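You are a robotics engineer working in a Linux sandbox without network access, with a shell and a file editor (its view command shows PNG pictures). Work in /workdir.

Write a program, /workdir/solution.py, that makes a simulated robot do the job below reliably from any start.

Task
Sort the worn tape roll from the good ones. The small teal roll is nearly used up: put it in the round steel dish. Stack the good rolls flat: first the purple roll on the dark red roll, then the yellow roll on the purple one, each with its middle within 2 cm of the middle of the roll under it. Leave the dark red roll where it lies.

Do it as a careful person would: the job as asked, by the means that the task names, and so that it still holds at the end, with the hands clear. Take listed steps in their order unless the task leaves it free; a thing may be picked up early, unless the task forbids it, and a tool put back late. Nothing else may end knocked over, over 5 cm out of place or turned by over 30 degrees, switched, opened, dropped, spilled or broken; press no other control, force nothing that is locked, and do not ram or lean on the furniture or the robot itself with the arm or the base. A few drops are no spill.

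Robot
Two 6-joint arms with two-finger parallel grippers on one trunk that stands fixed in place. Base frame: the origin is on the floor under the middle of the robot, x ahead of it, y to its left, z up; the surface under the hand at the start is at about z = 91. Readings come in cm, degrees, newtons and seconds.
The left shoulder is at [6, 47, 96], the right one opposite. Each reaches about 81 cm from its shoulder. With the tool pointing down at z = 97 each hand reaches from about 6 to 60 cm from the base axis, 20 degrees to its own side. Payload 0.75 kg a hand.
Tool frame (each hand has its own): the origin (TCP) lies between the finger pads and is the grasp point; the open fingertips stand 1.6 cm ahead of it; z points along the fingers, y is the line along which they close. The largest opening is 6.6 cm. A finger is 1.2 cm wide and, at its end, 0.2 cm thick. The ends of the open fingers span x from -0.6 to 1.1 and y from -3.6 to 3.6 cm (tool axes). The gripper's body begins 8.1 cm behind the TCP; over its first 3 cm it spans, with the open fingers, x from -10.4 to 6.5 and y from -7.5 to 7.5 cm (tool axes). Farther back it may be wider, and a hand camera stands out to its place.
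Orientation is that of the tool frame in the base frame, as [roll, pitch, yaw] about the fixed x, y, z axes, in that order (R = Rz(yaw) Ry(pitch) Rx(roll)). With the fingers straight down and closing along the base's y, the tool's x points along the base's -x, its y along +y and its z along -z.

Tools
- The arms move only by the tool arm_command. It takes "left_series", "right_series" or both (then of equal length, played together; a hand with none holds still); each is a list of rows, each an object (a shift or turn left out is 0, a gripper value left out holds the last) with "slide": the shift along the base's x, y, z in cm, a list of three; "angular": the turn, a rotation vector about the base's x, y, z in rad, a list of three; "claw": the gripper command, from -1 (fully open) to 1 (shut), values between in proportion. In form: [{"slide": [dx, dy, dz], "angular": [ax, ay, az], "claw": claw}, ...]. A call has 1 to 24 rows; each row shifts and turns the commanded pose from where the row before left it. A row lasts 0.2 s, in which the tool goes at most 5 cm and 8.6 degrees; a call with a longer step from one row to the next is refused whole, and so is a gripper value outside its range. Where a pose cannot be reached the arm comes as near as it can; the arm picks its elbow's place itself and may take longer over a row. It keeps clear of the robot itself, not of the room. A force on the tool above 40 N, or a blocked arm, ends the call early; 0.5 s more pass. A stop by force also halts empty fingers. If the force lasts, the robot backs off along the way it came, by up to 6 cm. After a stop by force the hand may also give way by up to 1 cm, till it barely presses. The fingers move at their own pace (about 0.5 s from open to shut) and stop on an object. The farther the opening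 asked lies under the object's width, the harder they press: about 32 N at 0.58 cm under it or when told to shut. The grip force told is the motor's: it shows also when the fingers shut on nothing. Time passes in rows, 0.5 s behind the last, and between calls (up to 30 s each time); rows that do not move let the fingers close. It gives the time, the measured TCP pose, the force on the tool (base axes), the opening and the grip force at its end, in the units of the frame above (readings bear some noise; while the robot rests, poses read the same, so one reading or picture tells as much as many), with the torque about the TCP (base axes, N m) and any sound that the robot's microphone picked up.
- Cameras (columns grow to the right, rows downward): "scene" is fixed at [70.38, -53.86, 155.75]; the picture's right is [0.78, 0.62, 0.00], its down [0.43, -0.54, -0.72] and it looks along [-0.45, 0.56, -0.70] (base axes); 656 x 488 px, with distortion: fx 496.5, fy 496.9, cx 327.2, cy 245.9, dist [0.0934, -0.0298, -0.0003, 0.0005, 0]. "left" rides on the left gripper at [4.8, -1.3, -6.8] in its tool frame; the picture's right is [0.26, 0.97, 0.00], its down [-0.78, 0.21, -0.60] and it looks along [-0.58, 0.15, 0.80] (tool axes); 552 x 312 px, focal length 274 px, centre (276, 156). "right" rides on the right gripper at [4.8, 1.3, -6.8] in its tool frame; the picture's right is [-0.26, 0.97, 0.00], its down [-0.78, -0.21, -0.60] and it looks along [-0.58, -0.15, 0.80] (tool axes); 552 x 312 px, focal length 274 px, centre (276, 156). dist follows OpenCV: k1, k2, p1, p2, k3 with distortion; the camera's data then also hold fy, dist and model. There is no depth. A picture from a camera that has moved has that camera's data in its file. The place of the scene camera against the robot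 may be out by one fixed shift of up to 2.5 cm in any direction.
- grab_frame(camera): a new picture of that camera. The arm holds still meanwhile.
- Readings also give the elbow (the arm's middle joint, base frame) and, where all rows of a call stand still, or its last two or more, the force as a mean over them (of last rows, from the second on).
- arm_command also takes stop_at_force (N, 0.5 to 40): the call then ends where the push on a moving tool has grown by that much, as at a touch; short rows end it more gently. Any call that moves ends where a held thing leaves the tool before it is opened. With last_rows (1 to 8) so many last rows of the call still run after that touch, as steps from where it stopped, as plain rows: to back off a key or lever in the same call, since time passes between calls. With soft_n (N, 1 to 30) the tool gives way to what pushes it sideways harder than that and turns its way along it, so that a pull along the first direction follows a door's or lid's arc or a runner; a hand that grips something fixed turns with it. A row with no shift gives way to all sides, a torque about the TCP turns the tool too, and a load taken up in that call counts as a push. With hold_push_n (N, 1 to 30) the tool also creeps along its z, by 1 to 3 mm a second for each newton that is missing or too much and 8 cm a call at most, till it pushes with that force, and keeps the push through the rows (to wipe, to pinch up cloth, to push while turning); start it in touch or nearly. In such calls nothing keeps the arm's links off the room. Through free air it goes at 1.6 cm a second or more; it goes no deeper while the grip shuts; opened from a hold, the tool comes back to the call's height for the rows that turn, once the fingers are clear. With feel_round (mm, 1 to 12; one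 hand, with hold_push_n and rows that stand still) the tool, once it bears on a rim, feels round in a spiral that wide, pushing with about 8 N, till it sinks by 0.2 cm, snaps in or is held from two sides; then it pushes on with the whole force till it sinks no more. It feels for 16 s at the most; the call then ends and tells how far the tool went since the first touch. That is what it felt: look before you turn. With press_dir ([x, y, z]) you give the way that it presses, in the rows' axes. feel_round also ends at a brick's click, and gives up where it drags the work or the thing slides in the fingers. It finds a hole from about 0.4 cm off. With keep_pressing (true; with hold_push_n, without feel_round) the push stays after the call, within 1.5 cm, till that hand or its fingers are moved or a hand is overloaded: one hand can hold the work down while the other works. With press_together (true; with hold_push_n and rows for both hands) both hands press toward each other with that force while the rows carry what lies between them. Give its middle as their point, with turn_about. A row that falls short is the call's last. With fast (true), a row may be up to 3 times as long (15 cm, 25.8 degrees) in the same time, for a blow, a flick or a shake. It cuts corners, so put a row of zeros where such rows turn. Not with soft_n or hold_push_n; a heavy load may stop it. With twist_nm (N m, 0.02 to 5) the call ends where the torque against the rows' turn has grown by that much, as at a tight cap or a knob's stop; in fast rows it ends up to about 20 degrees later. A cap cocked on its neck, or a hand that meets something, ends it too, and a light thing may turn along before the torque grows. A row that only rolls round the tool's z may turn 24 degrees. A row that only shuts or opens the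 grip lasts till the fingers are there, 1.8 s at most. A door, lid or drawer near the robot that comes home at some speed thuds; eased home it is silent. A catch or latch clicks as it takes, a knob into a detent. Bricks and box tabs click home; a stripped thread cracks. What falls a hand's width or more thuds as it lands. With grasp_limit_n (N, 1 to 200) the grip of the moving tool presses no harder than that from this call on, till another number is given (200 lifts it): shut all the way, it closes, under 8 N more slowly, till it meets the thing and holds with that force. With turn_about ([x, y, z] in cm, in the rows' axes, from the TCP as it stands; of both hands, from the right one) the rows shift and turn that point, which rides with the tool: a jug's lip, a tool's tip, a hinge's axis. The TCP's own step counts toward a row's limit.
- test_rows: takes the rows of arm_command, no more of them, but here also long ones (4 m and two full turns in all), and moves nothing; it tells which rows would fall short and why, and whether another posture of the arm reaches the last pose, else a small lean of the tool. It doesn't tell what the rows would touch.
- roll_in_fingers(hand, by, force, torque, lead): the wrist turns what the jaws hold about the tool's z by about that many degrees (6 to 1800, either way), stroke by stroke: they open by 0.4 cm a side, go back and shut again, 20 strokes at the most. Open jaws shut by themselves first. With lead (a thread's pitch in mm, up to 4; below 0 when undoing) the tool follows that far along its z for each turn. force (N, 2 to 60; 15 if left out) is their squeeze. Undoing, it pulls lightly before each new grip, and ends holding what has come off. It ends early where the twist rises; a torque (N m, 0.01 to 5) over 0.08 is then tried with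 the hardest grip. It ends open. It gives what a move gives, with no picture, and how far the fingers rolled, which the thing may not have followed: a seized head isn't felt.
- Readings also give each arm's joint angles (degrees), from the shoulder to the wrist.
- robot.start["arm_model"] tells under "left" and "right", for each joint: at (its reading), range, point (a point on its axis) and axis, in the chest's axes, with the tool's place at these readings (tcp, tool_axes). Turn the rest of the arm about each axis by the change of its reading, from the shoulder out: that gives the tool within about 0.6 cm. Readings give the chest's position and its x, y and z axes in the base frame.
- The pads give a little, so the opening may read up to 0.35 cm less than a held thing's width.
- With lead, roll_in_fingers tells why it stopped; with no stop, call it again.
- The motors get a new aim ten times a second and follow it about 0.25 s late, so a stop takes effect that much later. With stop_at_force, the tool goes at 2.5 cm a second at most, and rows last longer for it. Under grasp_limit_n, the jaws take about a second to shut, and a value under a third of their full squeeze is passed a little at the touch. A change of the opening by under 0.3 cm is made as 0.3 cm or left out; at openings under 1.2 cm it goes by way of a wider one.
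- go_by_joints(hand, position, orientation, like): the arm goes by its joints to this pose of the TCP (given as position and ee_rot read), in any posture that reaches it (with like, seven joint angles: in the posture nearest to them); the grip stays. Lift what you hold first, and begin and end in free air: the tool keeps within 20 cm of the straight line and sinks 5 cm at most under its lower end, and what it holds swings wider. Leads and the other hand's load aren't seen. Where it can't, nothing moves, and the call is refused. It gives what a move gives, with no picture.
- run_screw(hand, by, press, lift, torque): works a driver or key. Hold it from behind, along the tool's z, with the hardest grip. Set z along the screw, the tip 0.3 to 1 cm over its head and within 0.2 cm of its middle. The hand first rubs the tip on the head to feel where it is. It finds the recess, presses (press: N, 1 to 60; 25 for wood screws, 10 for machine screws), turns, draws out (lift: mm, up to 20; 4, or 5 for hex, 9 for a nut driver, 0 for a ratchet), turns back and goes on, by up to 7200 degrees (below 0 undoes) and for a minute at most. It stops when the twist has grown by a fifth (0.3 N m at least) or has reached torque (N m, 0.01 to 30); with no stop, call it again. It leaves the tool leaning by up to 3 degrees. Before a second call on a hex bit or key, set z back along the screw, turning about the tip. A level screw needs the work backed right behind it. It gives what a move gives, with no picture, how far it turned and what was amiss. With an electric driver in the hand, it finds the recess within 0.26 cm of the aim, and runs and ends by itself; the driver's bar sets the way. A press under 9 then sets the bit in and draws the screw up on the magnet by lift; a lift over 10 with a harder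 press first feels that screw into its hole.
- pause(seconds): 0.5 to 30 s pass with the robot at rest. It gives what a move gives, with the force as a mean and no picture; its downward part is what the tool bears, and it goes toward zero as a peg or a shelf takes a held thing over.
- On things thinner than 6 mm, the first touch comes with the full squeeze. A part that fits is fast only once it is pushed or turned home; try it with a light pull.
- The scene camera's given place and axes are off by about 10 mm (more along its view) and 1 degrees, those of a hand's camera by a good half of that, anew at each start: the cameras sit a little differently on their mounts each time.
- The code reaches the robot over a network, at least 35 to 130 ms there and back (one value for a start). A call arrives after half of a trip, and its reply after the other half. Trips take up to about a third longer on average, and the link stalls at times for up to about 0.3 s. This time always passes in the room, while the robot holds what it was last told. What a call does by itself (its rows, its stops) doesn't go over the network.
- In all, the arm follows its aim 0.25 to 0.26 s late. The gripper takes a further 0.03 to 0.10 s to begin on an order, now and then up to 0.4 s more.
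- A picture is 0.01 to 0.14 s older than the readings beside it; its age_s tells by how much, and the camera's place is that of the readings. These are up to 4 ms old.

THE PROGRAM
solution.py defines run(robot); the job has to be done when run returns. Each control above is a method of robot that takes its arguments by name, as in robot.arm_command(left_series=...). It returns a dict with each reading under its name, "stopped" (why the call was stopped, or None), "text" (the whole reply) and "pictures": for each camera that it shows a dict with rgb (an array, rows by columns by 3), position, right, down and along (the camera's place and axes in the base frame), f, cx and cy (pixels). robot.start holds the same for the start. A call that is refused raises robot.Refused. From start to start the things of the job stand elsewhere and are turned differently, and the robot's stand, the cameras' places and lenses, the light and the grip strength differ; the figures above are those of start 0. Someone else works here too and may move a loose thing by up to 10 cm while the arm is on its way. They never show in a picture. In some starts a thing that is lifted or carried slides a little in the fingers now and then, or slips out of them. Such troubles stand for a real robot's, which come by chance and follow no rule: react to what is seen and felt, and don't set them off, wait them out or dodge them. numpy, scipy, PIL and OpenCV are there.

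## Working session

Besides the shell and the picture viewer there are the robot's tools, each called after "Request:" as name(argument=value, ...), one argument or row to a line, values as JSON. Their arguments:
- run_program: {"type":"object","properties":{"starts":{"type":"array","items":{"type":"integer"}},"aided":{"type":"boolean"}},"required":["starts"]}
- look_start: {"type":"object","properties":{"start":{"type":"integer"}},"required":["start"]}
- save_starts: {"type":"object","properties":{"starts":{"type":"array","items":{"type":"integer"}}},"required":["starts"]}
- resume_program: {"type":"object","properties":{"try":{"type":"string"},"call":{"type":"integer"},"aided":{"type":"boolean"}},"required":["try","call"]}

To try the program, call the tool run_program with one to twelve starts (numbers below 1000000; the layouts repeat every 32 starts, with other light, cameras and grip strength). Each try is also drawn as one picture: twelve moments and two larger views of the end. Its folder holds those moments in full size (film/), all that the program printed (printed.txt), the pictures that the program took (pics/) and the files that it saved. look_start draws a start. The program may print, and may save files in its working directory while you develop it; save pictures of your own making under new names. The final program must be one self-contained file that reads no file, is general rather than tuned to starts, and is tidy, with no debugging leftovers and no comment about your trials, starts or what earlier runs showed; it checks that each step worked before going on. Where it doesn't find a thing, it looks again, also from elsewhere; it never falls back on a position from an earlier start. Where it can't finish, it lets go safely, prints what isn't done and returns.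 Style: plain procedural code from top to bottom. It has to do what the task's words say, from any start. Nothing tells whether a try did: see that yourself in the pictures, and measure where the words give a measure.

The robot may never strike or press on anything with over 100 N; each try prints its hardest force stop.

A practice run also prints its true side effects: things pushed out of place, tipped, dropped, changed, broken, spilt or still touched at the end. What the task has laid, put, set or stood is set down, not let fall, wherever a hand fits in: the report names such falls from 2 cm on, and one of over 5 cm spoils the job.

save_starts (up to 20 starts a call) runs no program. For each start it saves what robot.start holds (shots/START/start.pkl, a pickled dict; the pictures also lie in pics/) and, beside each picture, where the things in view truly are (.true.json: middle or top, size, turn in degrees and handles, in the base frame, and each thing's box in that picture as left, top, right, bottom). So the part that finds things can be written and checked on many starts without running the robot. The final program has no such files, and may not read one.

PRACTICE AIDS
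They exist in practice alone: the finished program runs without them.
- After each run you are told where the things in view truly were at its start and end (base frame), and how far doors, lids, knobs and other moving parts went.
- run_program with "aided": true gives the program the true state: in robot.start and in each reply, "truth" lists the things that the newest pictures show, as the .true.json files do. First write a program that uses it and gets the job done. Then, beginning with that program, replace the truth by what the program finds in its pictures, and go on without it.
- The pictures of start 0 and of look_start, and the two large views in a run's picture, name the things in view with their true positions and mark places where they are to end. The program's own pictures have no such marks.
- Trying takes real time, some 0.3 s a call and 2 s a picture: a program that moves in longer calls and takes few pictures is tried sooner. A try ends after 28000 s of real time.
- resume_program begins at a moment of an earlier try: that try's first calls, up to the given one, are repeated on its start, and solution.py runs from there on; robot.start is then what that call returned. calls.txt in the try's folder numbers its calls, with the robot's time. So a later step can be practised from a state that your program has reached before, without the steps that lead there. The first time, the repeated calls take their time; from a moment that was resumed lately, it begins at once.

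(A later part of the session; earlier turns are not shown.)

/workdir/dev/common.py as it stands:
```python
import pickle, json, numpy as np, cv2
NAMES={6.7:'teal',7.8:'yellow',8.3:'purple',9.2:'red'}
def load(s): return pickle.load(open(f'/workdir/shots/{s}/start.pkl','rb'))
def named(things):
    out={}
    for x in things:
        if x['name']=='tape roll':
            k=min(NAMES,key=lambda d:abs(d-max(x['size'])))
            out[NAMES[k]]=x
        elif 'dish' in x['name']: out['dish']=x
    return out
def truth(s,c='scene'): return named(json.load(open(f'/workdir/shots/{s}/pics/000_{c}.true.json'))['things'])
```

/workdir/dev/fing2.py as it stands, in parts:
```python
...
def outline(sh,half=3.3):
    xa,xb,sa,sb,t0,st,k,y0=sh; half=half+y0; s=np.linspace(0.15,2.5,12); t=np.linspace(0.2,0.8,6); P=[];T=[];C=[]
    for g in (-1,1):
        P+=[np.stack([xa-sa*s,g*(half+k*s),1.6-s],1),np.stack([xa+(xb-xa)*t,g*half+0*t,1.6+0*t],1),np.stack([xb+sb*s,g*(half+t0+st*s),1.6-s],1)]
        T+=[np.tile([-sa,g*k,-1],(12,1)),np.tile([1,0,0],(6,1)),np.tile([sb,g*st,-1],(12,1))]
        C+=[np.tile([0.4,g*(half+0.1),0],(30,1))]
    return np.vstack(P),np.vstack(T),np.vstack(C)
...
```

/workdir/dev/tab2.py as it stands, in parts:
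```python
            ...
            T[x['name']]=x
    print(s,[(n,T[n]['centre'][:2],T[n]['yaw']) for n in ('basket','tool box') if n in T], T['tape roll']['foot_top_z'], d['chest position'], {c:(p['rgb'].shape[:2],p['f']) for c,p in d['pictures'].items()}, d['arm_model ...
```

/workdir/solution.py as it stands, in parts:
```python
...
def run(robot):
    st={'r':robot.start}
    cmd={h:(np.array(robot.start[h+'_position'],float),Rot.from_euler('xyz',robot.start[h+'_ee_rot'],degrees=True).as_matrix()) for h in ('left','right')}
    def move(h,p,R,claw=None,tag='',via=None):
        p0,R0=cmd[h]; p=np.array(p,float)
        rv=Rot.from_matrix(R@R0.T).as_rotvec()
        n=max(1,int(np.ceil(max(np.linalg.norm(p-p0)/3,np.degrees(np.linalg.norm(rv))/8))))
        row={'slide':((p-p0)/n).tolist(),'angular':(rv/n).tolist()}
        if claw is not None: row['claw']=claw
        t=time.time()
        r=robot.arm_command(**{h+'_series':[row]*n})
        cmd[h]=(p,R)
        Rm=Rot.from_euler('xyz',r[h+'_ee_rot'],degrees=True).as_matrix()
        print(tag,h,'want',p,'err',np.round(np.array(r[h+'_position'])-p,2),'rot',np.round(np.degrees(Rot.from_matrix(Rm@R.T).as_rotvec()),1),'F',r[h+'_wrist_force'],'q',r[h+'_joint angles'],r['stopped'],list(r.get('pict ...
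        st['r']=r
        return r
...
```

View /workdir/dev/m.png

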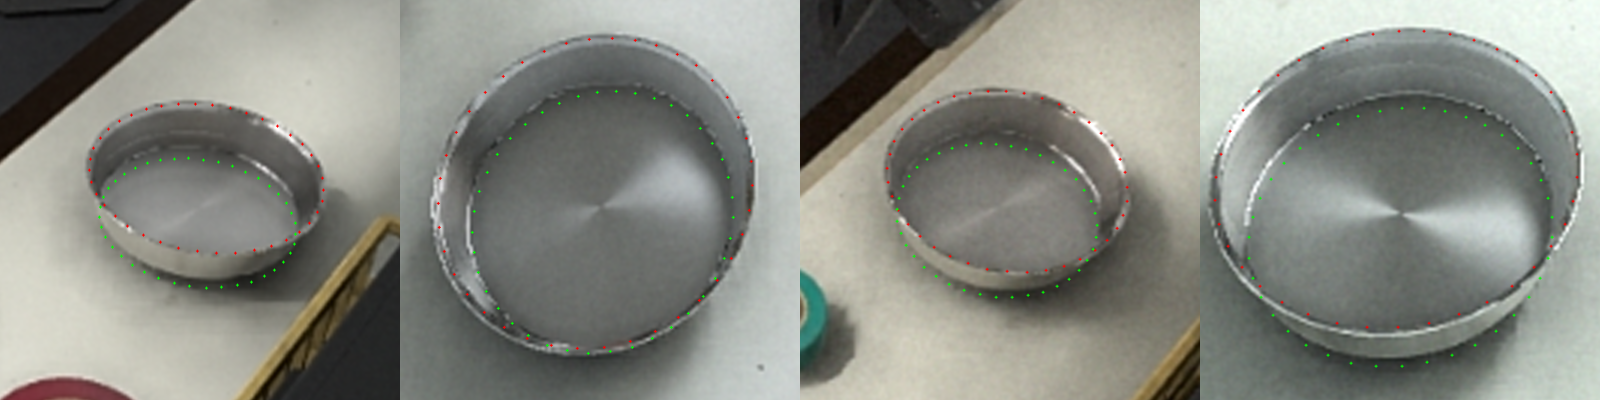

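```bash
cd /workdir; cat > dev/core.py <<'E'
"""Put the teal tape roll in the steel dish; stack purple on dark red, then yellow on purple.

Each roll is pinched by its wall, one finger in its hole. The hand works with its camera on the
far side and leans back towards its shoulder, which keeps its body off the things behind the
rolls. While one hand sets a roll down, the other one watches from the side.

Lengths are in cm, angles in degrees. A roll's pose is [x, y, z of its top, tilt about x, about y].
"""
import cv2
import numpy as np
from scipy.spatial.transform import Rotation

TABLE = 91.0
HEIGHT = 2.4
# Radii of the tape and of its card core, and the tape's colour. Later rolls may hide earlier ones.
ROLLS = {
    "red": {"outer": 4.89, "core": 3.23, "hue": 352, "spread": 22, "pale": 0.20},
    "purple": {"outer": 4.42, "core": 2.93, "hue": 252, "spread": 28, "pale": 0.15},
    "yellow": {"outer": 4.13, "core": 2.59, "hue": 48, "spread": 11, "pale": 0.40},
    "teal": {"outer": 3.51, "core": 2.35, "hue": 175, "spread": 28, "pale": 0.14},
}
DISH_RADIUS, DISH_HEIGHT, DISH_FLOOR = 7.5, 4.2, 0.5
DISH_CIRCLES = ((7.5, 4.3), (7.15, 3.6), (6.15, 0.8))
STEPS = (("teal", "dish"), ("purple", "red"), ("yellow", "purple"))

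SIDE = {"right": 1, "left": -1}
OTHER = {"right": "left", "left": "right"}
FULL_OPENING = 6.6
FINGERTIP = np.array([0.4, 0.0, 1.6])
GRIP_DEPTH = 1.6
WRIST, ARM_REACH = 20.0, 59.6
SKEW = 20.0
LEANS = (15, 20, 25, 30, 35, 38)

UP = np.array([0.0, 0.0, 1.0])
ANGLES = np.linspace(0, 2 * np.pi, 72, endpoint=False)
CIRCLE = np.column_stack([np.cos(ANGLES), np.sin(ANGLES), np.zeros(72)])
CELL = 0.25
GRID_X, GRID_Y = np.meshgrid(np.arange(12, 76, CELL), np.arange(-54, 54, CELL), indexing="ij")


class GiveUp(Exception):
    """The job cannot be carried on."""


def trace(*args):
    pass


# ---------------------------------------------------------------- geometry

def turn(degrees):
    return cv2.Rodrigues(np.radians(np.asarray(degrees, float)))[0]


def turn_vector(matrix):
    return np.degrees(Rotation.from_matrix(matrix).as_rotvec())


def tilt_matrix(pose):
    return turn([pose[3], pose[4], 0])


def roll_pose(top, up):
    axis = np.cross(UP, up)
    size = np.linalg.norm(axis)
    return np.r_[top, axis[:2] * np.degrees(np.arctan2(size, up[2])) / max(size, 1e-9)]


def apart(a, b):
    return float(np.hypot(a[0] - b[0], a[1] - b[1]))


def solve(residuals, x, scale, steps=4):
    """Gauss-Newton with Cauchy weights, so that stray residuals count for little."""
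    for _ in range(steps):
        r = residuals(x)
        slopes = np.column_stack([(residuals(x + d) - r) * 1e3 for d in 1e-3 * np.eye(len(x))])
        weighted = slopes.T / (1 + (r / scale) ** 2)
        x = x - np.linalg.solve(weighted @ slopes + 1e-6 * np.eye(len(x)), weighted @ r)
    return x


# ---------------------------------------------------------------- pictures

def camera_of(picture):
    u, _, v = np.linalg.svd(np.array([picture["right"], picture["down"], picture["along"]], float))
    return {"at": np.array(picture["position"], float), "axes": u @ v,
            "focus": np.array([picture["f"], picture.get("fy", picture["f"])]),
            "middle": np.array([picture["cx"], picture["cy"]]) - 0.5,
            "dist": np.array(picture.get("dist", np.zeros(5)), float)}


def corrected(camera, pivot, error):
    """The camera shifted by error[:3] and turned about the pivot by error[3:]."""
    spin = turn(error[3:])
    return dict(camera, at=pivot + error[:3] + spin @ (camera["at"] - pivot), axes=camera["axes"] @ spin.T)


def project(camera, points):
    q = (points - camera["at"]) @ camera["axes"].T
    depth = np.maximum(q[..., 2], 0.01)
    x, y = q[..., 0] / depth, q[..., 1] / depth
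    if camera["dist"].any():
        k1, k2, p1, p2, k3 = camera["dist"]
        r2 = np.minimum(x * x + y * y, 1.5)
        gain = 1 + r2 * (k1 + r2 * (k2 + r2 * k3))
        x, y = (x * gain + 2 * p1 * x * y + p2 * (r2 + 2 * x * x),
                y * gain + 2 * p2 * x * y + p1 * (r2 + 2 * y * y))
    return np.stack([x, y], -1) * camera["focus"] + camera["middle"]


def sample(image, pixels, outside=0):
    return cv2.remap(image, np.clip(pixels, -99, 9999).astype(np.float32), None, cv2.INTER_LINEAR,
                     borderMode=cv2.BORDER_CONSTANT, borderValue=outside)


def edge_normals(camera, points, along, outward):
    """Pixels of outline points, and the unit normals there that point out of the thing."""
    pixels = project(camera, points)
    tangent = project(camera, points + 0.05 * along) - pixels
    normals = np.column_stack([tangent[:, 1], -tangent[:, 0]])
    normals /= np.linalg.norm(normals, axis=1, keepdims=True) + 1e-9
    sense = ((project(camera, points + 0.05 * outward) - pixels) * normals).sum(1)
    return pixels, normals * np.where(sense < 0, -1, 1)[:, None]


def colour_maps(rgb):
    """Balance the white on the bench; rate each pixel as each roll's tape, or as hiding that roll."""
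    image = cv2.GaussianBlur(rgb.astype(np.float32) / 255, (0, 0), 0.7)
    some = image[::4, ::4].reshape(-1, 3)
    high, low = some.max(1), some.min(1)
    pale = some[(high > 0.35) & (high < 0.97) & (high - low < 0.3 * high)]
    white = 0.7
    if len(pale) > 100:
        image = image / np.median(pale / pale.mean(1, keepdims=True), 0)
        white = np.percentile(pale.max(1), 60)
    hue, saturation, value = cv2.split(cv2.cvtColor(image, cv2.COLOR_RGB2HSV))
    strong = np.clip((saturation * value - 0.02) / 0.03, 0, 1)
    cover = ((value < 0.45 * white) & (saturation < 0.16)).astype(np.float32)
    maps = {"image": image, "light": value / white, "saturation": saturation, "tape": {}, "hidden": {}}
    for name in reversed(ROLLS):
        roll = ROLLS[name]
        off = np.abs((hue - roll["hue"] + 180) % 360 - 180) / roll["spread"]
        tape = np.clip((1.3 - off) / 0.6, 0, 1) * np.clip((saturation / roll["pale"] - 0.6) / 0.8, 0, 1) * strong
        maps["tape"][name], maps["hidden"][name] = tape, cover * (1 - tape)
        cover = np.maximum(cover, tape)
    return maps


def mount_shift(mount, maps):
    """How far a hand's camera sits from its stated place, from the outline of the open fingers."""
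    back, across = np.linspace(0.15, 2.5, 12)[:, None], np.linspace(0.2, 0.8, 6)[:, None]
    points, along, outward = [], [], []
    for side in (-1, 1):
        for start, way, out, steps in (([-0.1, 3.28, 1.6], [-0.338, 0.087, -1], [-1, 0, 0], back),
                                       ([-0.1, 3.28, 1.6], [0.99, 0, 0], [0, 0, 1], across),
                                       ([0.89, 3.44, 1.6], [0.207, 0.417, -1], [1, 0, 0], back)):
            mirror = np.array([1, side, 1])
            points.append((start + steps * way) * mirror)
            along.append(np.tile(way * mirror, (len(steps), 1)))
            outward.append(np.tile(out, (len(steps), 1)))
    points = np.vstack(points)
    normals = edge_normals(mount, points, np.vstack(along), np.vstack(outward))[1]
    brightness = np.minimum(maps["light"] + np.minimum(maps["saturation"], 0.4) * 0.5, 0.6).astype(np.float32)
    shift = np.zeros(3)
    for step, count, width in ((0.15, 12, 4), (0.04, 5, 2)):
        offsets = np.arange(-count, count + 1) * step
        shifts = shift + np.stack(np.meshgrid(offsets, offsets, offsets), -1).reshape(-1, 3)
        pixels = project(mount, points - shifts[:, None])
        contrast = (sample(brightness, pixels + width * normals) - sample(brightness, pixels - width * normals)).mean(1)
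        shift = shifts[contrast.argmax()]
    return shift, contrast.max()


# ---------------------------------------------------------------- finding rolls and the dish

def roll_outline(camera, name, pose, near=None):
    """The roll's silhouette and the edge of its core; near tells where its wall faces the camera."""
    tilt = tilt_matrix(pose)
    out = CIRCLE @ tilt.T
    rim = pose[:3] + ROLLS[name]["outer"] * out
    if near is None:
        near = ((camera["at"] - rim) * out).sum(1) > 0
    return np.vstack([rim - HEIGHT * np.outer(near, tilt[:, 2]), pose[:3] + ROLLS[name]["core"] * out]), near


def roll_edges(camera, maps, name, pose, reach):
    """Look for the end of the tape's colour within reach pixels of each point of the outline."""
    points, near = roll_outline(camera, name, pose)
    out = CIRCLE @ tilt_matrix(pose).T
    along = np.tile(np.roll(out, -18, axis=0), (2, 1))
    pixels, normals = edge_normals(camera, points, along, np.vstack([out, -out]))
    offsets = np.arange(-reach - 3, reach + 3.01, 0.5)
    lines = pixels[:, None] + offsets[:, None] * normals[:, None]
    hidden = sample(maps["hidden"][name], lines, 1) > 0.5
    sums = np.cumsum(sample(maps["tape"][name], lines), 1)
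    i = np.arange(6, len(offsets) - 6)
    drop = (sums[:, i - 1] - sums[:, i - 6] - sums[:, i + 5] + sums[:, i]) / 5
    best = np.argmax(drop - 0.15 * np.abs(offsets[i]) / reach, 1)
    rows, at = np.arange(len(pixels)), i[best]
    found = (drop[rows, best] > 0.45) & ~hidden[rows, at + 6]
    colours = sample(maps["image"], lines)[rows[:, None], at[:, None] + np.arange(-5, 6)]
    change = (np.diff(colours, axis=1) ** 2).sum(2) ** 2 + 1e-14
    offset = offsets[at] + change @ (np.arange(10) - 4.5) * 0.5 / change.sum(1)
    middle = len(offsets) // 2
    in_view = ~hidden[:, middle - 6] & ~hidden[:, middle + 6]
    return {"near": near, "found": found, "normals": normals[found], "in_view": in_view,
            "pixels": (pixels + offset[:, None] * normals)[found]}


def edge_errors(camera, name, pose, edges):
    points = roll_outline(camera, name, pose, edges["near"])[0][edges["found"]]
    return ((project(camera, points) - edges["pixels"]) * edges["normals"]).sum(1)


def fit_roll(camera, maps, name, guess, slack):
    """Fit the roll's pose from a guess. Gives the pose, its edges and how many confirm it, or None."""
    pose = np.array(guess, float)
    pixels_per_cm = camera["focus"][0] / max(np.linalg.norm(pose[:3] - camera["at"]), 6)
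    for span in (1.0, 0.7, 0.4, 0.2, 0.1):
        reach = max(2.0, round(span * pixels_per_cm))
        edges = roll_edges(camera, maps, name, pose, reach)
        if edges["found"].sum() < 20:
            return None
        pose = solve(lambda x: np.r_[edge_errors(camera, name, x, edges), (x - guess) / slack],
                     pose, max(1.0, reach / 5), 3)
    good = np.zeros(144, bool)
    good[edges["found"]] = np.abs(edge_errors(camera, name, pose, edges)) < 1 + 0.02 * pixels_per_cm
    missing = (edges["in_view"] & ~good).sum()
    if good.sum() < 28 or missing > good.sum() or np.hypot(pose[3], pose[4]) > 60:
        return None
    return {"pose": pose, "edges": edges, "votes": int(good.sum()), "missing": int(missing)}


def plane_pixels(camera, z):
    return project(camera, np.stack([GRID_X, GRID_Y, np.full_like(GRID_X, z)], -1))


def band(inner, outer):
    """A ring on the search grid with the sum 1, and the direction of each of its cells."""
    span = np.arange(-int(outer / CELL) - 1, int(outer / CELL) + 2) * CELL
    x, y = np.meshgrid(span, span, indexing="ij")
    r = np.hypot(x, y)
    ring = np.clip(np.minimum(r - inner, outer - r) / CELL + 0.5, 0, 1)
    return (ring / ring.sum()).astype(np.float32), np.arctan2(y, x).astype(np.float32)


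def band_mean(values, kernel):
    return cv2.filter2D(values, -1, kernel, borderType=cv2.BORDER_CONSTANT)


def roll_guesses(maps, name, planes):
    """The two places, on any of the planes, that look most like a ring of this roll's colour."""
    outer, core = ROLLS[name]["outer"], ROLLS[name]["core"]
    scores = []
    for pixels in planes.values():
        tape, seen = sample(maps["tape"][name], pixels), 1 - sample(maps["hidden"][name], pixels, 1)
        score = 0
        for weight, inner_radius, outer_radius, least in ((1, core, outer, 0.5), (-1.5, -1, core - 0.3, 0.2),
                                                          (-0.6, outer + 0.3, outer + 1.5, 0.2)):
            kernel = band(inner_radius, outer_radius)[0]
            score = score + weight * band_mean(tape, kernel) / np.maximum(band_mean(seen, kernel), least)
        scores.append(score)
    scores, guesses = np.array(scores), []
    for _ in range(2):
        level, i, j = np.unravel_index(scores.argmax(), scores.shape)
        if scores[level, i, j] > 0.15:
            guesses.append(np.array([GRID_X[i, j], GRID_Y[i, j], list(planes)[level], 0, 0]))
        scores[:, np.hypot(GRID_X - GRID_X[i, j], GRID_Y - GRID_Y[i, j]) < outer] = 0
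    return guesses


def find_dish(camera, maps):
    """Find the place where edges run along the dish's rim and floor. Gives it and its rating."""
    score = 0
    for radius, height in DISH_CIRCLES:
        pixels = plane_pixels(camera, TABLE + height)
        plane = cv2.GaussianBlur(sample(maps["light"], pixels), (0, 0), 0.6)
        grey = sample((maps["saturation"] < 0.3).astype(np.float32), pixels) > 0.5
        gx, gy = cv2.Scharr(plane, -1, 0, 1) / 32, cv2.Scharr(plane, -1, 1, 0) / 32
        weight = cv2.erode(grey.astype(np.float32), np.ones((3, 3))) / (gx * gx + gy * gy + 0.012 ** 2)
        kernel, angle = band(radius - 0.2, radius + 0.2)
        score = score + (band_mean((gx * gx - gy * gy) * weight, kernel * np.cos(2 * angle))
                         + band_mean(2 * gx * gy * weight, kernel * np.sin(2 * angle))) / len(DISH_CIRCLES)
    i, j = np.unravel_index(score.argmax(), score.shape)
    return np.array([GRID_X[i, j], GRID_Y[i, j], TABLE + DISH_HEIGHT, 0, 0]), float(score[i, j])


# ---------------------------------------------------------------- the map of things

def resting_height(world, pose):
    """The height of the top of a roll that lies flat about there."""
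    dish = world["things"].get("dish")
    floor = TABLE + (DISH_FLOOR if dish is not None and apart(pose, dish) < 4.5 else 0)
    return floor + HEIGHT * np.clip(round((pose[2] - floor) / HEIGHT), 1, 3)


def settle_camera(world, source, stated, pivot, fits):
    """Refine a camera's error from the rolls that lie flat, and those rolls' places with it."""
    flat = {name: fit for name, fit in fits.items() if name != world["held"]
            and np.hypot(*fit["pose"][3:]) < 9 and abs(fit["pose"][2] - resting_height(world, fit["pose"])) < 1.1}
    if not flat:
        return
    tops = [resting_height(world, fit["pose"]) for fit in flat.values()]
    before, fresh = world["error"][source], source not in world["settled"]
    if source == "scene":
        bound, drift = np.array([2.5, 2.5, 2.5, 1, 1, 1]), np.array([0.5, 0.5, 0.5, 0.3, 0.3, 0.3])
    else:
        bound, drift = np.array([0.7, 0.7, 1, 3, 3, 3]), np.array([0.4, 0.4, 0.4, 1, 1, 1])

    def residuals(x):
        camera = corrected(stated, pivot, x[:6])
        parts = [x[:6] / bound, (x[:6] - before) / (bound if fresh else drift)]
        for (name, fit), place, top in zip(flat.items(), x[6:].reshape(-1, 2), tops):
            parts.append(0.6 * edge_errors(camera, name, np.r_[place, top, 0, 0], fit["edges"]))
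            if name in world["things"]:
                parts.append((place - world["things"][name][:2]) / world["doubt"][name])
        return np.concatenate(parts)

    x = np.concatenate([before] + [fit["pose"][:2] for fit in flat.values()])
    for scale in (4.0, 1.0):
        x = solve(residuals, x, scale)
    old, new = corrected(stated, pivot, before), corrected(stated, pivot, x[:6])
    spin = new["axes"].T @ old["axes"]
    for fit in fits.values():
        fit["pose"] = roll_pose(new["at"] + spin @ (fit["pose"][:3] - old["at"]), spin @ tilt_matrix(fit["pose"])[:, 2])
    for fit, place, top in zip(flat.values(), x[6:].reshape(-1, 2), tops):
        fit["pose"] = np.r_[place, top, 0, 0]
    world["error"][source] = x[:6]
    world["settled"].add(source)


def look(world, source, picture=None, dish=False):
    """Find what one picture shows and enter it in the map. Gives the poses of what it found."""
    if picture is None:
        picture = world["robot"].grab_frame(camera=source)["pictures"][source]
    stated, maps, things = camera_of(picture), colour_maps(picture["rgb"]), world["things"]
    if source == "scene":
        pivot = stated["at"] + stated["axes"][2] * (TABLE - stated["at"][2]) / stated["axes"][2, 2]
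        levels, slack = (1,), np.array([5, 5, 0.1, 0.5, 0.5])
    else:
        mount = world["mount"][source]
        axes = stated["axes"].T @ mount["axes"]
        pivot = stated["at"] - axes @ mount["at"]
        world["read"][source] = pivot, axes
        stated["at"] = stated["at"] + axes @ mount["shift"]
        levels, slack = (1, 2, 3), np.array([5, 5, 1.5, 4, 4])
    camera = corrected(stated, pivot, world["error"][source])
    planes = {TABLE + HEIGHT * level: plane_pixels(camera, TABLE + HEIGHT * level) for level in levels}

    fits = {}
    for name in ROLLS:
        if maps["tape"][name].sum() < 60:
            continue
        if name == world["held"]:
            guesses = [held_pose(world)]
            guesses += [guesses[0] + shift for shift in ([1, 0, 0, 0, 0], [-1, 0, 0, 0, 0], [0, 1, 0, 0, 0], [0, -1, 0, 0, 0])
                        if source != world["holder"]]
        else:
            guesses = roll_guesses(maps, name, planes) + ([things[name]] if name in things else [])
        tried = [fit for fit in (fit_roll(camera, maps, name, guess, slack) for guess in guesses) if fit]
        if tried:
            fits[name] = max(tried, key=lambda fit: fit["votes"] - 0.5 * fit["missing"])
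    raw = {name: (fit["pose"], fit["votes"], fit["missing"]) for name, fit in fits.items()}
    settle_camera(world, source, stated, pivot, fits)
    seen = {name: fit["pose"] for name, fit in fits.items()}
    if dish:
        place, rating = find_dish(corrected(stated, pivot, world["error"][source]), maps)
        raw["dish"] = place, rating, 0
        if rating > 0.25:
            seen["dish"] = place

    for name, pose in seen.items():
        rough = source == "scene"
        if name != world["held"] and not (rough and name in things and apart(pose, things[name]) < 2):
            things[name], world["doubt"][name] = pose, 2.0 if rough else 0.4
    trace("look", world, source, seen, raw)
    return seen


# ---------------------------------------------------------------- moving the arms

def note(world, reply):
    for hand in SIDE:
        world["read"][hand] = (np.array(reply[hand + "_position"], float),
                               Rotation.from_euler("xyz", reply[hand + "_ee_rot"], degrees=True).as_matrix())
        world["opening"][hand] = reply[hand + "_opening"]
    return reply


def hand_pose(world, hand):
    """Where the hand truly is: its reading, put right by what its camera has shown."""
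    (position, axes), error = world["read"][hand], world["error"][hand]
    return position + error[:3], turn(error[3:]) @ axes


def held_pose(world):
    position, axes = hand_pose(world, world["holder"])
    top, up = world["in_hand"]
    return roll_pose(position + axes @ top, axes @ up)


def hand_axes(world, hand, place, lean):
    """The hand's working orientation at a place, skewed off the arm's plane to keep the wrist in range."""
    way = place[:2] - world["shoulder"][hand][:2]
    heading = np.degrees(np.arctan2(way[1], way[0])) + SIDE[hand] * SKEW
    return turn(heading * UP) @ turn([0, -lean, 0]) @ np.diag([1.0, -1.0, -1.0])


def grip_pose(world, hand, name, pose, lean):
    """The hand's pose with the roll's wall between its fingers, on the side nearer the robot."""
    tilt = tilt_matrix(pose)
    axes = tilt @ hand_axes(world, hand, pose, lean)
    ahead = SIDE[hand] * np.cross(tilt[:, 2], SIDE[hand] * axes[:, 1])
    wall = (ROLLS[name]["outer"] + ROLLS[name]["core"] - 0.2) / 2
    tip = (pose[:3] - SIDE[hand] * wall * axes[:, 1] - GRIP_DEPTH * tilt[:, 2]
           + 0.7 * GRIP_DEPTH * np.tan(np.radians(lean + 3)) * ahead)
    return tip - axes @ FINGERTIP, axes


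def within_reach(world, hand, position, axes):
    return 24 < np.linalg.norm(position - WRIST * axes[:, 2] - world["shoulder"][hand]) < ARM_REACH


def view_pose(world, hand, place, slant, distance):
    """A pose from which the hand's camera sees the place above its fingers, slant degrees off the vertical."""
    for slant in np.arange(slant, 56, 4):
        axes = hand_axes(world, hand, place, slant + 22)
        ray = hand_axes(world, hand, place, slant)[:, 2]
        position = place[:3] - distance * ray - axes @ world["mount"][hand]["at"]
        if within_reach(world, hand, position, axes):
            break
    return position, axes


def park_pose(world, hand):
    shoulder = world["shoulder"][hand]
    position = np.array([shoulder[0] + 27, shoulder[1] + 10 * SIDE[hand], TABLE + 22])
    return position, hand_axes(world, hand, position, 25)


def move(world, goals, pace=4.0, tolerance=1.0, opening=None, **stops):
    """Bring each hand in goals to its pose. The joints lag, so what is still missing is sent again."""
    for attempt in range(4):
        missing = {}
        for hand, (position, axes) in goals.items():
            now, now_axes = hand_pose(world, hand)
            missing[hand] = position - now, turn_vector(axes @ now_axes.T)
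        far = max(np.linalg.norm(shift) for shift, _ in missing.values())
        wide = max(np.linalg.norm(spin) for _, spin in missing.values())
        if attempt and far < tolerance and wide < 1 + 2 * tolerance:
            return True
        count = int(np.ceil(max(far / pace, wide / 8, 1)))
        for first in range(0, count, 24):
            series = {}
            for hand, (shift, spin) in missing.items():
                row = {"slide": (shift / count).tolist(), "angular": np.radians(spin / count).tolist()}
                if opening and hand in opening:
                    row["claw"] = 1 - 2 * opening[hand] / FULL_OPENING
                series[hand + "_series"] = [row] * min(24, count - first)
            if note(world, world["robot"].arm_command(**series, **stops))["stopped"]:
                return False
    return all(np.linalg.norm(goals[hand][0] - hand_pose(world, hand)[0]) < tolerance + 0.5 for hand in goals)


def set_opening(world, hand, opening):
    rows = [{"claw": 1 - 2 * opening / FULL_OPENING}] * 2
    note(world, world["robot"].arm_command(**{hand + "_series": rows}))


def rise(world, hand, height):
    """Lift the hand straight up to that height, or as far as the arm reaches."""
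    position, axes = hand_pose(world, hand)
    while height > position[2] and not within_reach(world, hand, np.r_[position[:2], height], axes):
        height -= 0.5
    if height > position[2] + 0.3:
        move(world, {hand: (np.r_[position[:2], height], axes)}, pace=1.5, tolerance=0.8)


def go_and_look(world, hand, place, slant, distance, dish=False):
    """Look at a place with an empty hand; the other hand makes room."""
    goals = {hand: view_pose(world, hand, place, slant, distance), OTHER[hand]: park_pose(world, OTHER[hand])}
    move(world, goals, tolerance=2.5, opening={hand: FULL_OPENING})
    return look(world, hand, dish=dish)


def nearer_hand(world, place):
    return min(SIDE, key=lambda hand: apart(place, world["shoulder"][hand]))


def search(world, name):
    """Find a thing that is not where it was: with the scene camera, then with both hands' cameras."""
    move(world, {hand: park_pose(world, hand) for hand in SIDE}, tolerance=2.5)
    last = world["things"].pop(name, None)
    if name in look(world, "scene", dish=name == "dish"):
        return
    places = [] if last is None else [(hand, last[:3]) for hand in SIDE]
    for x in (34, 48):
        for y in (-5, -28, 5, 28):
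            place = np.array([x, y, TABLE + HEIGHT])
            places.append((nearer_hand(world, place), place))
    for hand, place in places:
        if name in go_and_look(world, hand, place, 24, 32, dish=name == "dish"):
            return
    raise GiveUp(f"the {name} one is nowhere to be seen")


# ---------------------------------------------------------------- taking and setting down

def radius_of(name):
    return DISH_RADIUS if name == "dish" else ROLLS[name]["outer"]


def goal_pose(base, pose):
    """The pose of a roll that lies on the base, given the base's pose."""
    return np.r_[pose[:2], (TABLE + DISH_FLOOR if base == "dish" else pose[2]) + HEIGHT, 0, 0]


def least_lean(world, hand, name, poses):
    """The least lean with which the hand reaches the roll at all these poses and above them, or None."""
    for lean in LEANS:
        grips = [grip_pose(world, hand, name, pose, lean) for pose in poses]
        if all(within_reach(world, hand, position + 3 * UP, axes) for position, axes in grips):
            return lean
    return None


def best_hand(world, name, poses):
    """The hand that reaches all these poses with the least lean, and that lean; or None."""
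    options = [(least_lean(world, hand, name, poses), hand) for hand in SIDE]
    options = [(lean, hand != nearer_hand(world, poses[0]), hand) for lean, hand in options if lean]
    return (min(options)[2], min(options)[0]) if options else None


def free_spot(world, name, goal):
    """A clear place on the bench, among the things, from which the roll can go on to the goal."""
    best, best_score = None, -np.inf
    for x in np.arange(20, 62, 1.5):
        for y in np.arange(-36, 36, 1.5):
            spot = np.array([x, y, TABLE + HEIGHT, 0, 0])
            if cv2.pointPolygonTest(world["bench"], (float(x), float(y)), False) < 0:
                continue
            room = min(apart(spot, pose) - radius_of(other) - radius_of(name)
                       for other, pose in world["things"].items() if other != name)
            if room < 1:
                continue
            there, onward = best_hand(world, name, [world["things"][name], spot]), best_hand(world, name, [spot, goal])
            if there and onward:
                score = min(room, 4) - 0.1 * (there[1] + onward[1]) - 0.03 * apart(spot, goal)
                if score > best_score:
                    best, best_score = spot, score
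    if best is None:
        raise GiveUp(f"there is no way to bring the {name} roll within reach of its place")
    return best


def holding(world):
    return world["opening"][world["holder"]] > 0.6


def update_hold(world):
    """Check the fingers' load and measure how it sits in them. Tells whether the roll is still held."""
    hand, name = world["holder"], world["held"]
    if not holding(world):
        return False
    pose = look(world, hand).get(name)
    if pose is not None:
        position, axes = hand_pose(world, hand)
        world["in_hand"] = axes.T @ (pose[:3] - position), axes.T @ tilt_matrix(pose)[:, 2]
    return True


def let_go(world):
    """Open just far enough to free the wall, and draw the fingers out upwards."""
    hand, name = world["holder"], world["held"]
    world["things"][name], world["doubt"][name] = held_pose(world), 2.0
    world["held"] = None
    set_opening(world, hand, 3.0)
    rise(world, hand, max(hand_pose(world, hand)[0][2] + 5, TABLE + 9))


def pick(world, hand, name, lean):
    """Close in on the roll under the hand's camera and pinch its wall. Tells whether it is held."""
    if not within_reach(world, hand, *grip_pose(world, hand, name, world["things"][name], lean)):
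        return False
    for _ in range(5):
        pose = world["things"][name]
        position, axes = grip_pose(world, hand, name, pose, lean)
        above = position + (GRIP_DEPTH + 2.2) * tilt_matrix(pose)[:, 2]
        if not within_reach(world, hand, above - UP, axes):
            return False
        move(world, {hand: (above, axes)}, pace=2.5, tolerance=0.4, opening={hand: 4.0})
        if name not in look(world, hand):
            return False
        position, axes = grip_pose(world, hand, name, world["things"][name], lean)
        if apart(world["things"][name], pose) < 1.0 and abs(world["things"][name][2] - pose[2]) < 1.0:
            break
    else:
        return False
    pose = world["things"][name]
    move(world, {hand: (position + GRIP_DEPTH * tilt_matrix(pose)[:, 2] * 1.3, axes)}, pace=1.0, tolerance=0.3)
    move(world, {hand: (position, axes)}, pace=0.7, tolerance=0.25, stop_at_force=20)
    pose = look(world, hand).get(name, pose)
    off = grip_pose(world, hand, name, pose, lean)[0] - hand_pose(world, hand)[0]
    trace("grip off", world, off)
    if np.hypot(off[0], off[1]) > 0.9 or off[2] < -0.6:
        rise(world, hand, pose[2] + 4)
        return False
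    set_opening(world, hand, 0)
    position, axes = hand_pose(world, hand)
    world["held"], world["holder"] = name, hand
    world["in_hand"] = axes.T @ (pose[:3] - position), axes.T @ tilt_matrix(pose)[:, 2]
    del world["things"][name]
    if not holding(world):
        let_go(world)
        return False
    return True


def carrying_pose(world, goal):
    """The hand's pose that puts the held roll level at the goal, as far as the hand may lean."""
    hand = world["holder"]
    top, up = world["in_hand"]
    axes = hand_axes(world, hand, goal, world["lean"])
    tilt = roll_pose(top, axes @ up)[3:]
    axes = turn(np.r_[-tilt * min(1, 12 / max(np.hypot(*tilt), 1e-6)), 0]) @ axes
    sag = ROLLS[world["held"]]["outer"] * np.hypot(*(axes @ up)[:2])
    return goal[:3] + sag * UP - axes @ top, axes


def clear_height(world, start, goal):
    """The height of the held roll's top at which it passes over everything between start and goal."""
    way = start[:2] + np.linspace(0, 1, 12)[:, None] * (goal[:2] - start[:2])
    tops = [pose[2] for name, pose in world["things"].items()
            if np.linalg.norm(way - pose[:2], axis=1).min() < radius_of(name) + 8]
    return max(tops + [start[2] - HEIGHT, goal[2] - HEIGHT, TABLE + 1]) + HEIGHT + 1.8


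def carry(world, goal, watched):
    """Lift the roll and bring it over the goal; the other hand comes to watch. Tells if it is still held."""
    hand, start = world["holder"], held_pose(world)
    height = clear_height(world, start, goal)
    rise(world, hand, hand_pose(world, hand)[0][2] + height - start[2] + 0.4)
    if not update_hold(world):
        return False
    if apart(start, goal) > 10:
        middle = (start + goal) / 2
        middle[0] -= np.clip(middle[0] - world["bench"][:, 0, 0].mean(), -2, 2)
        move(world, {hand: carrying_pose(world, np.r_[middle[:2], height])}, pace=2.5, tolerance=2.0)
        if not holding(world):
            return False
    move(world, {hand: carrying_pose(world, np.r_[goal[:2], height])}, pace=2.5, tolerance=0.6)
    if watched and holding(world):
        move(world, {OTHER[hand]: view_pose(world, OTHER[hand], goal, 42, 33)}, tolerance=2.5,
             opening={OTHER[hand]: FULL_OPENING})
    return update_hold(world)


def lower(world, goal):
    """Lower the held roll till it touches. Tells whether it found support at the goal's height."""
    hand = world["holder"]
    position, axes = carrying_pose(world, goal)
    move(world, {hand: (position + 0.7 * UP, axes)}, pace=0.7, tolerance=0.3, stop_at_force=20)
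    for _ in range(4):
        if not holding(world):
            return False
        before = hand_pose(world, hand)[0][2]
        reply = note(world, world["robot"].arm_command(
            **{hand + "_series": [{"slide": [0, 0, -0.25]}] * 2}))
        after = hand_pose(world, hand)[0][2]
        trace("lower", world, before - position[2], after - position[2], reply[hand + "_wrist_force"], reply["stopped"])
        if before - after < 0.15 and after < position[2] + 0.8:
            return True
    return False


def set_down(world, base, goal):
    """Carry the held roll to the base, or to a spot on the bench if there is none, and set it down."""
    hand, name = world["holder"], world["held"]
    if not carry(world, goal, base is not None):
        return False
    for _ in range(4 if base else 0):
        seen = look(world, OTHER[hand], dish=base == "dish")
        if base not in seen:
            seen = look(world, "scene", dish=base == "dish")
            seen.pop(name, None)
        if base not in seen:
            break
        aim = goal_pose(base, world["things"][base])
        if name in seen:
            aim[:3] += held_pose(world)[:3] - seen[name][:3]
        trace("aim", world, aim - goal)
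        moved, goal = apart(aim, goal) > 2.5, aim
        if not moved:
            break
        if not carry(world, goal, True):
            return False
    lower(world, goal)
    if not holding(world):
        return False
    let_go(world)
    return True


def offset_from_place(world, name, base):
    """Look at the roll and its base together. Gives their offset, or None if it doesn't lie flat on it."""
    place = goal_pose(base, world["things"][base])
    for hand in (OTHER[world["holder"]], world["holder"]):
        seen = go_and_look(world, hand, place, 42, 33, dish=base == "dish")
        if name in seen and base in seen:
            place = goal_pose(base, seen[base])
            trace("offset", world, name, seen[name] - place)
            if abs(seen[name][2] - place[2]) < 0.8 and np.hypot(*seen[name][3:]) < 9:
                return apart(seen[name], place)
            return None
    return None


def move_roll(world, name, base):
    """One attempt to bring the roll onto its base, or to a place from which the other hand can."""
    things = world["things"]
    for thing in (name, base):
        if thing not in things:
            search(world, thing)
    goal = goal_pose(base, things[base])
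    hand = (best_hand(world, name, [things[name], goal]) or [nearer_hand(world, things[name])])[0]
    if name not in go_and_look(world, hand, things[name], 12, 21):
        search(world, name)
        return False
    goal = goal_pose(base, things[base])
    if not best_hand(world, name, [things[name], goal]):
        base, goal = None, free_spot(world, name, goal)
    lean = least_lean(world, hand, name, [things[name], goal])
    if lean is None:
        return False
    world["lean"] = lean
    trace("plan", world, name, base, hand, lean, goal)
    if not pick(world, hand, name, lean):
        return False
    if not set_down(world, base, goal):
        print(f"The {name} roll slipped out of the fingers.")
        let_go(world)
        return False
    return base is not None


def start_world(robot):
    """Calibrate the hands' cameras on their fingers, and map the things."""
    start = robot.start
    world = {"robot": robot, "things": {}, "doubt": {}, "held": None, "holder": "right", "settled": set(),
             "read": {}, "opening": {}, "mount": {}, "shoulder": {},
             "error": {source: np.zeros(6) for source in ("scene", "left", "right")}}
    note(world, start)
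    for hand in SIDE:
        world["shoulder"][hand] = np.add(start["chest position"], start["arm_model"][hand]["point"][1])
        (position, axes), picture = world["read"][hand], start["pictures"][hand]
        mount = camera_of(picture)
        mount["at"], mount["axes"] = (mount["at"] - position) @ axes, mount["axes"] @ axes
        mount["shift"], contrast = mount_shift(mount, colour_maps(picture["rgb"]))
        trace("mount", world, hand, mount["shift"], contrast)
        world["mount"][hand] = mount
        look(world, hand, picture)
    look(world, "scene", start["pictures"]["scene"], dish=True)
    return world


def run(robot):
    world = start_world(robot)
    move(world, {hand: park_pose(world, hand) for hand in SIDE}, tolerance=2.5)
    for name in ("dish", *ROLLS):
        if name not in world["things"]:
            search(world, name)
    world["bench"] = cv2.convexHull(np.float32([pose[:2] for pose in world["things"].values()]))
    for name, base in STEPS:
        for _ in range(6):
            if move_roll(world, name, base):
                offset = offset_from_place(world, name, base)
                if offset is not None and offset < (3.0 if base == "dish" else 1.1):
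                    break
    move(world, {hand: park_pose(world, hand) for hand in SIDE}, tolerance=2.5)
E
cat > dev/wrap.py <<'E'


# ======== development wrapper
import pickle as _pk, time as _tm, traceback as _tb
_LOG = []
_NAMES = {6.7: 'teal', 7.8: 'yellow', 8.3: 'purple', 9.2: 'red'}
_TRUTH = {}
_T = [0.0]
def _named(things):
    out = {}
    for x in things or []:
        if x['name'] == 'tape roll':
            out[_NAMES[min(_NAMES, key=lambda d: abs(d - max(x['size'])))]] = x
        elif 'dish' in x['name']:
            out['dish'] = x
    return out
def _f(v):
    if isinstance(v, np.ndarray): return '[' + ' '.join(f'{a:.2f}' for a in v.ravel()) + ']'
    if isinstance(v, (float, np.floating)): return f'{v:.2f}'
    return str(v)
def trace(kind, world, *args):
    if kind == 'look':
        source, seen, raw = args
        parts = []
        for n, (p, v, m) in raw.items():
            q = seen.get(n, p); s = f"{n}{'*' if n == world['held'] else ''}{'' if n in seen else '(no)'} {v:.2g}/{m}" if n == 'dish' else f"{n}{'*' if n == world['held'] else ''} {v}/{m}"
            s += f" ({q[0]:.1f},{q[1]:.1f},{q[2]:.1f}" + (f";{q[3]:.0f},{q[4]:.0f})" if q[3] or q[4] else f"|{p[2]-q[2]:.1f},{p[3]:.0f},{p[4]:.0f})")
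            if n in _TRUTH:
                t = _TRUTH[n]; d = q[:3] - t['centre'] - np.array([0, 0, 2.1 if n == 'dish' else 1.2])
                s += f" d({d[0]:.1f},{d[1]:.1f},{d[2]:.1f})" + (f" T{t['tilt']}" if t['tilt'] else '')
            parts.append(s)
        print(f"{_T[0]:.0f}s #{len(_LOG)} look {source} e{np.round(world['error'][source],1).tolist()}", ' '.join(parts))
    else:
        print(f"{_T[0]:.0f}s #{len(_LOG)} {kind}", *[_f(a) for a in args], 'open', list(world['opening'].values()))
class _Proxy:
    def __init__(self, robot):
        self.r = robot; self.start = robot.start; self.Refused = robot.Refused
        _TRUTH.update(_named(self.start.get('truth')))
    def __getattr__(self, name):
        def call(**kw):
            rep = getattr(self.r, name)(**kw)
            _LOG.append((name, kw, rep)); _T[0] = rep.get('time', _T[0])
            if rep.get('truth'): _TRUTH.update(_named(rep['truth']))
            if rep.get('stopped'): print(f"{_T[0]:.0f}s #{len(_LOG)} STOP", rep['stopped'])
            extra = [k for k in rep if any(w in k for w in ('sound', 'short', 'heard', 'hear'))]
            if extra: print(f"{_T[0]:.0f}s #{len(_LOG)} NOTE", {k: rep[k] for k in extra})
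            return rep
        return call
_run = run
def run(robot):
    t = _tm.process_time()
    try:
        _run(_Proxy(robot))
    except Exception:
        print(_tb.format_exc())
    print('cpu', round(_tm.process_time() - t, 1))
    if not getattr(robot, 'replay', False):
        _pk.dump((robot.start, _LOG), open('log.pkl', 'wb'))
E
cat > dev/build.sh <<'E'
#!/bin/sh
cat /workdir/dev/core.py /workdir/dev/wrap.py > /workdir/solution.py
E
chmod +x dev/build.sh; dev/build.sh
cat > dev/t_start.py <<'E'
import sys; sys.path.insert(0,'/workdir')
from common import *
import solution as S, time
X=pickle.load(open('mountX.pkl','rb'))
class R: pass
quiet=len(sys.argv)<2
tr=S.trace; info=[]
if quiet: S.trace=lambda kind,w,*a: info.append((kind,a))
for s in (range(32) if quiet else map(int,sys.argv[1:])):
    r=R(); r.start=load(s); T=truth(s); S._TRUTH.update(T); info.clear(); t=time.time()
    w=S.start_world(r)
    if quiet:
        raw=info[-1][1][2]
        print(s,'%.1fs'%(time.time()-t),'mount',[round(float(np.linalg.norm(w['mount'][h]['shift']-X[2*s+i,:3])),2) for i,h in enumerate(('left','right'))],[round(float(a[2]),2) for k,a in info if k=='mount'],
          ' '.join(f"{k}:{S.apart(w['things'][k],T[k]['centre']):.1f}" if k in w['things'] else k+':NONE' for k in ('teal','purple','yellow','red','dish')),'scene',{k[0]:(round(v[1],2),v[2]) for k,v in raw.items()})
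E
cd dev; python3 t_start.py
```

```text
0 1.1s mount [0.14, 0.25] [0.3, 0.31] teal:0.7 purple:0.5 yellow:0.3 red:0.4 dish:0.7 scene {'r': (134, 1), 'p': (109, 5), 'y': (107, 31), 't': (115, 19), 'd': (0.69, 0)}
1 1.2s mount [0.15, 0.2] [0.31, 0.32] teal:2.0 purple:2.1 yellow:0.7 red:0.9 dish:2.1 scene {'r': (84, 20), 'p': (107, 13), 't': (86, 19), 'd': (0.6, 0)}
2 1.4s mount [0.1, 0.15] [0.3, 0.33] teal:0.7 purple:0.4 yellow:0.3 red:0.4 dish:0.7 scene {'r': (124, 7), 'p': (122, 1), 'y': (134, 2), 't': (134, 6), 'd': (0.7, 0)}
3 1.4s mount [0.1, 0.21] [0.34, 0.29] teal:1.0 purple:1.3 yellow:2.1 red:2.1 dish:1.8 scene {'r': (83, 40), 'y': (124, 16), 'd': (0.68, 0)}
4 1.0s mount [0.05, 0.16] [0.29, 0.28] teal:0.5 purple:0.6 yellow:0.7 red:0.5 dish:0.6 scene {'r': (123, 18), 'p': (117, 18), 'y': (135, 8), 't': (122, 14), 'd': (0.83, 0)}
5 1.4s mount [0.09, 0.19] [0.32, 0.33] teal:3.2 purple:3.1 yellow:2.9 red:3.0 dish:3.0 scene {'r': (109, 3), 'p': (127, 2), 'y': (131, 2), 't': (134, 1), 'd': (0.55, 0)}
6 1.6s mount [0.18, 0.1] [0.3, 0.3] teal:1.3 purple:1.3 yellow:1.9 red:1.4 dish:1.1 scene {'r': (130, 2), 'p': (125, 4), 'y': (133, 6), 't': (133, 0), 'd': (0.68, 0)}
7 1.1s mount [0.1, 0.07] [0.29, 0.28] teal:1.0 purple:0.4 yellow:0.1 red:0.7 dish:0.4 scene {'r': (137, 4), 'p': (132, 4), 'y': (119, 3), 't': (125, 12), 'd': (0.71, 0)}
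8 1.4s mount [0.07, 0.18] [0.33, 0.3] teal:0.1 purple:0.3 yellow:0.4 red:0.1 dish:0.4 scene {'r': (102, 28), 'p': (114, 24), 'y': (121, 9), 't': (120, 10), 'd': (0.82, 0)}
9 1.4s mount [0.11, 0.14] [0.27, 0.27] teal:0.3 purple:0.7 yellow:0.7 red:0.2 dish:0.2 scene {'r': (99, 29), 'p': (95, 46), 'y': (127, 14), 'd': (0.54, 0)}
10 1.4s mount [0.1, 0.13] [0.29, 0.3] teal:1.0 purple:0.2 yellow:1.2 red:1.1 dish:1.2 scene {'r': (126, 9), 'p': (129, 10), 'y': (140, 3), 't': (115, 21), 'd': (0.63, 0)}
11 1.4s mount [0.14, 0.18] [0.3, 0.3] teal:0.8 purple:0.7 yellow:0.7 red:1.2 dish:3.4 scene {'r': (96, 37), 'p': (109, 20), 'y': (66, 60), 't': (110, 18), 'd': (0.6, 0)}
12 1.3s mount [0.14, 0.16] [0.3, 0.31] teal:1.2 purple:NONE yellow:0.5 red:1.1 dish:1.2 scene {'r': (84, 51), 'y': (113, 12), 't': (116, 9), 'd': (0.75, 0)}
13 1.3s mount [0.16, 0.14] [0.31, 0.29] teal:0.9 purple:1.0 yellow:0.6 red:0.8 dish:1.2 scene {'r': (127, 5), 'p': (129, 1), 'y': (132, 9), 't': (135, 0), 'd': (0.65, 0)}
14 1.1s mount [0.1, 0.12] [0.29, 0.29] teal:0.3 purple:0.1 yellow:0.2 red:0.7 dish:2.1 scene {'r': (144, 0), 'p': (144, 0), 'y': (143, 0), 't': (143, 1), 'd': (0.47, 0)}
15 1.0s mount [0.12, 0.22] [0.32, 0.34] teal:0.6 purple:0.9 yellow:0.1 red:0.6 dish:0.6 scene {'r': (72, 51), 't': (111, 15), 'd': (0.69, 0)}
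16 1.3s mount [0.06, 0.12] [0.33, 0.29] teal:0.4 purple:2.8 yellow:0.2 red:NONE dish:1.4 scene {'p': (126, 16), 'y': (97, 22), 'd': (0.77, 0)}
17 1.3s mount [0.11, 0.14] [0.34, 0.32] teal:0.8 purple:0.2 yellow:0.1 red:0.2 dish:0.7 scene {'r': (84, 38), 'y': (94, 38), 't': (94, 28), 'd': (0.74, 0)}
18 1.3s mount [0.13, 0.13] [0.32, 0.27] teal:0.4 purple:0.5 yellow:0.2 red:0.5 dish:0.5 scene {'r': (76, 45), 'y': (100, 26), 't': (89, 37), 'd': (0.67, 0)}
19 1.3s mount [0.12, 0.2] [0.3, 0.31] teal:0.2 purple:0.1 yellow:0.1 red:0.4 dish:0.3 scene {'r': (111, 14), 'p': (130, 10), 'y': (112, 21), 't': (107, 30), 'd': (0.86, 0)}
20 1.3s mount [0.14, 0.2] [0.32, 0.28] teal:3.0 purple:1.4 yellow:1.2 red:2.0 dish:3.5 scene {'t': (99, 20), 'd': (0.63, 0)}
21 1.2s mount [0.08, 0.17] [0.31, 0.28] teal:0.8 purple:0.4 yellow:0.5 red:1.7 dish:0.1 scene {'r': (114, 12), 'p': (113, 8), 'y': (111, 17), 't': (107, 13), 'd': (0.65, 0)}
22 1.5s mount [0.09, 0.11] [0.31, 0.31] teal:0.4 purple:0.1 yellow:0.6 red:0.2 dish:2.4 scene {'r': (130, 1), 'p': (130, 1), 'y': (118, 24), 't': (127, 7), 'd': (0.53, 0)}
23 1.3s mount [0.23, 0.12] [0.33, 0.28] teal:0.3 purple:0.4 yellow:0.5 red:0.2 dish:0.2 scene {'r': (108, 27), 'p': (119, 9), 'y': (103, 35), 't': (80, 50), 'd': (0.54, 0)}
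24 1.5s mount [0.1, 0.29] [0.32, 0.33] teal:0.4 purple:0.3 yellow:0.6 red:0.6 dish:0.8 scene {'r': (93, 34), 'p': (114, 26), 'y': (118, 13), 't': (116, 17), 'd': (0.84, 0)}
25 1.3s mount [0.12, 0.17] [0.3, 0.29] teal:1.3 purple:0.4 yellow:0.3 red:0.4 dish:1.0 scene {'r': (115, 21), 'p': (113, 24), 'y': (127, 12), 't': (102, 27), 'd': (0.75, 0)}
26 1.4s mount [0.15, 0.23] [0.29, 0.31] teal:1.0 purple:0.3 yellow:0.2 red:0.4 dish:0.8 scene {'r': (124, 1), 'p': (84, 8), 'y': (120, 18), 't': (99, 23), 'd': (0.43, 0)}
27 1.4s mount [0.07, 0.14] [0.31, 0.31] teal:0.4 purple:0.4 yellow:1.5 red:0.5 dish:0.9 scene {'r': (117, 2), 'p': (127, 2), 'y': (113, 23), 't': (112, 16), 'd': (0.68, 0)}
28 1.3s mount [0.06, 0.14] [0.31, 0.27] teal:0.5 purple:0.7 yellow:0.9 red:0.7 dish:1.0 scene {'r': (128, 13), 'p': (131, 8), 'y': (139, 4), 't': (120, 19), 'd': (0.56, 0)}
29 1.5s mount [0.14, 0.09] [0.3, 0.32] teal:0.4 purple:0.4 yellow:0.6 red:0.8 dish:0.9 scene {'r': (126, 2), 'p': (122, 2), 'y': (132, 6), 't': (132, 1), 'd': (0.69, 0)}
30 1.3s mount [0.12, 0.16] [0.32, 0.28] teal:1.2 purple:1.0 yellow:1.1 red:1.2 dish:1.3 scene {'r': (94, 28), 'p': (126, 12), 'y': (132, 5), 't': (122, 14), 'd': (0.54, 0)}
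31 1.6s mount [0.12, 0.15] [0.3, 0.31] teal:0.7 purple:0.7 yellow:1.0 red:0.9 dish:1.3 scene {'r': (99, 14), 'p': (123, 3), 'y': (95, 26), 't': (127, 3), 'd': (0.68, 0)}
```

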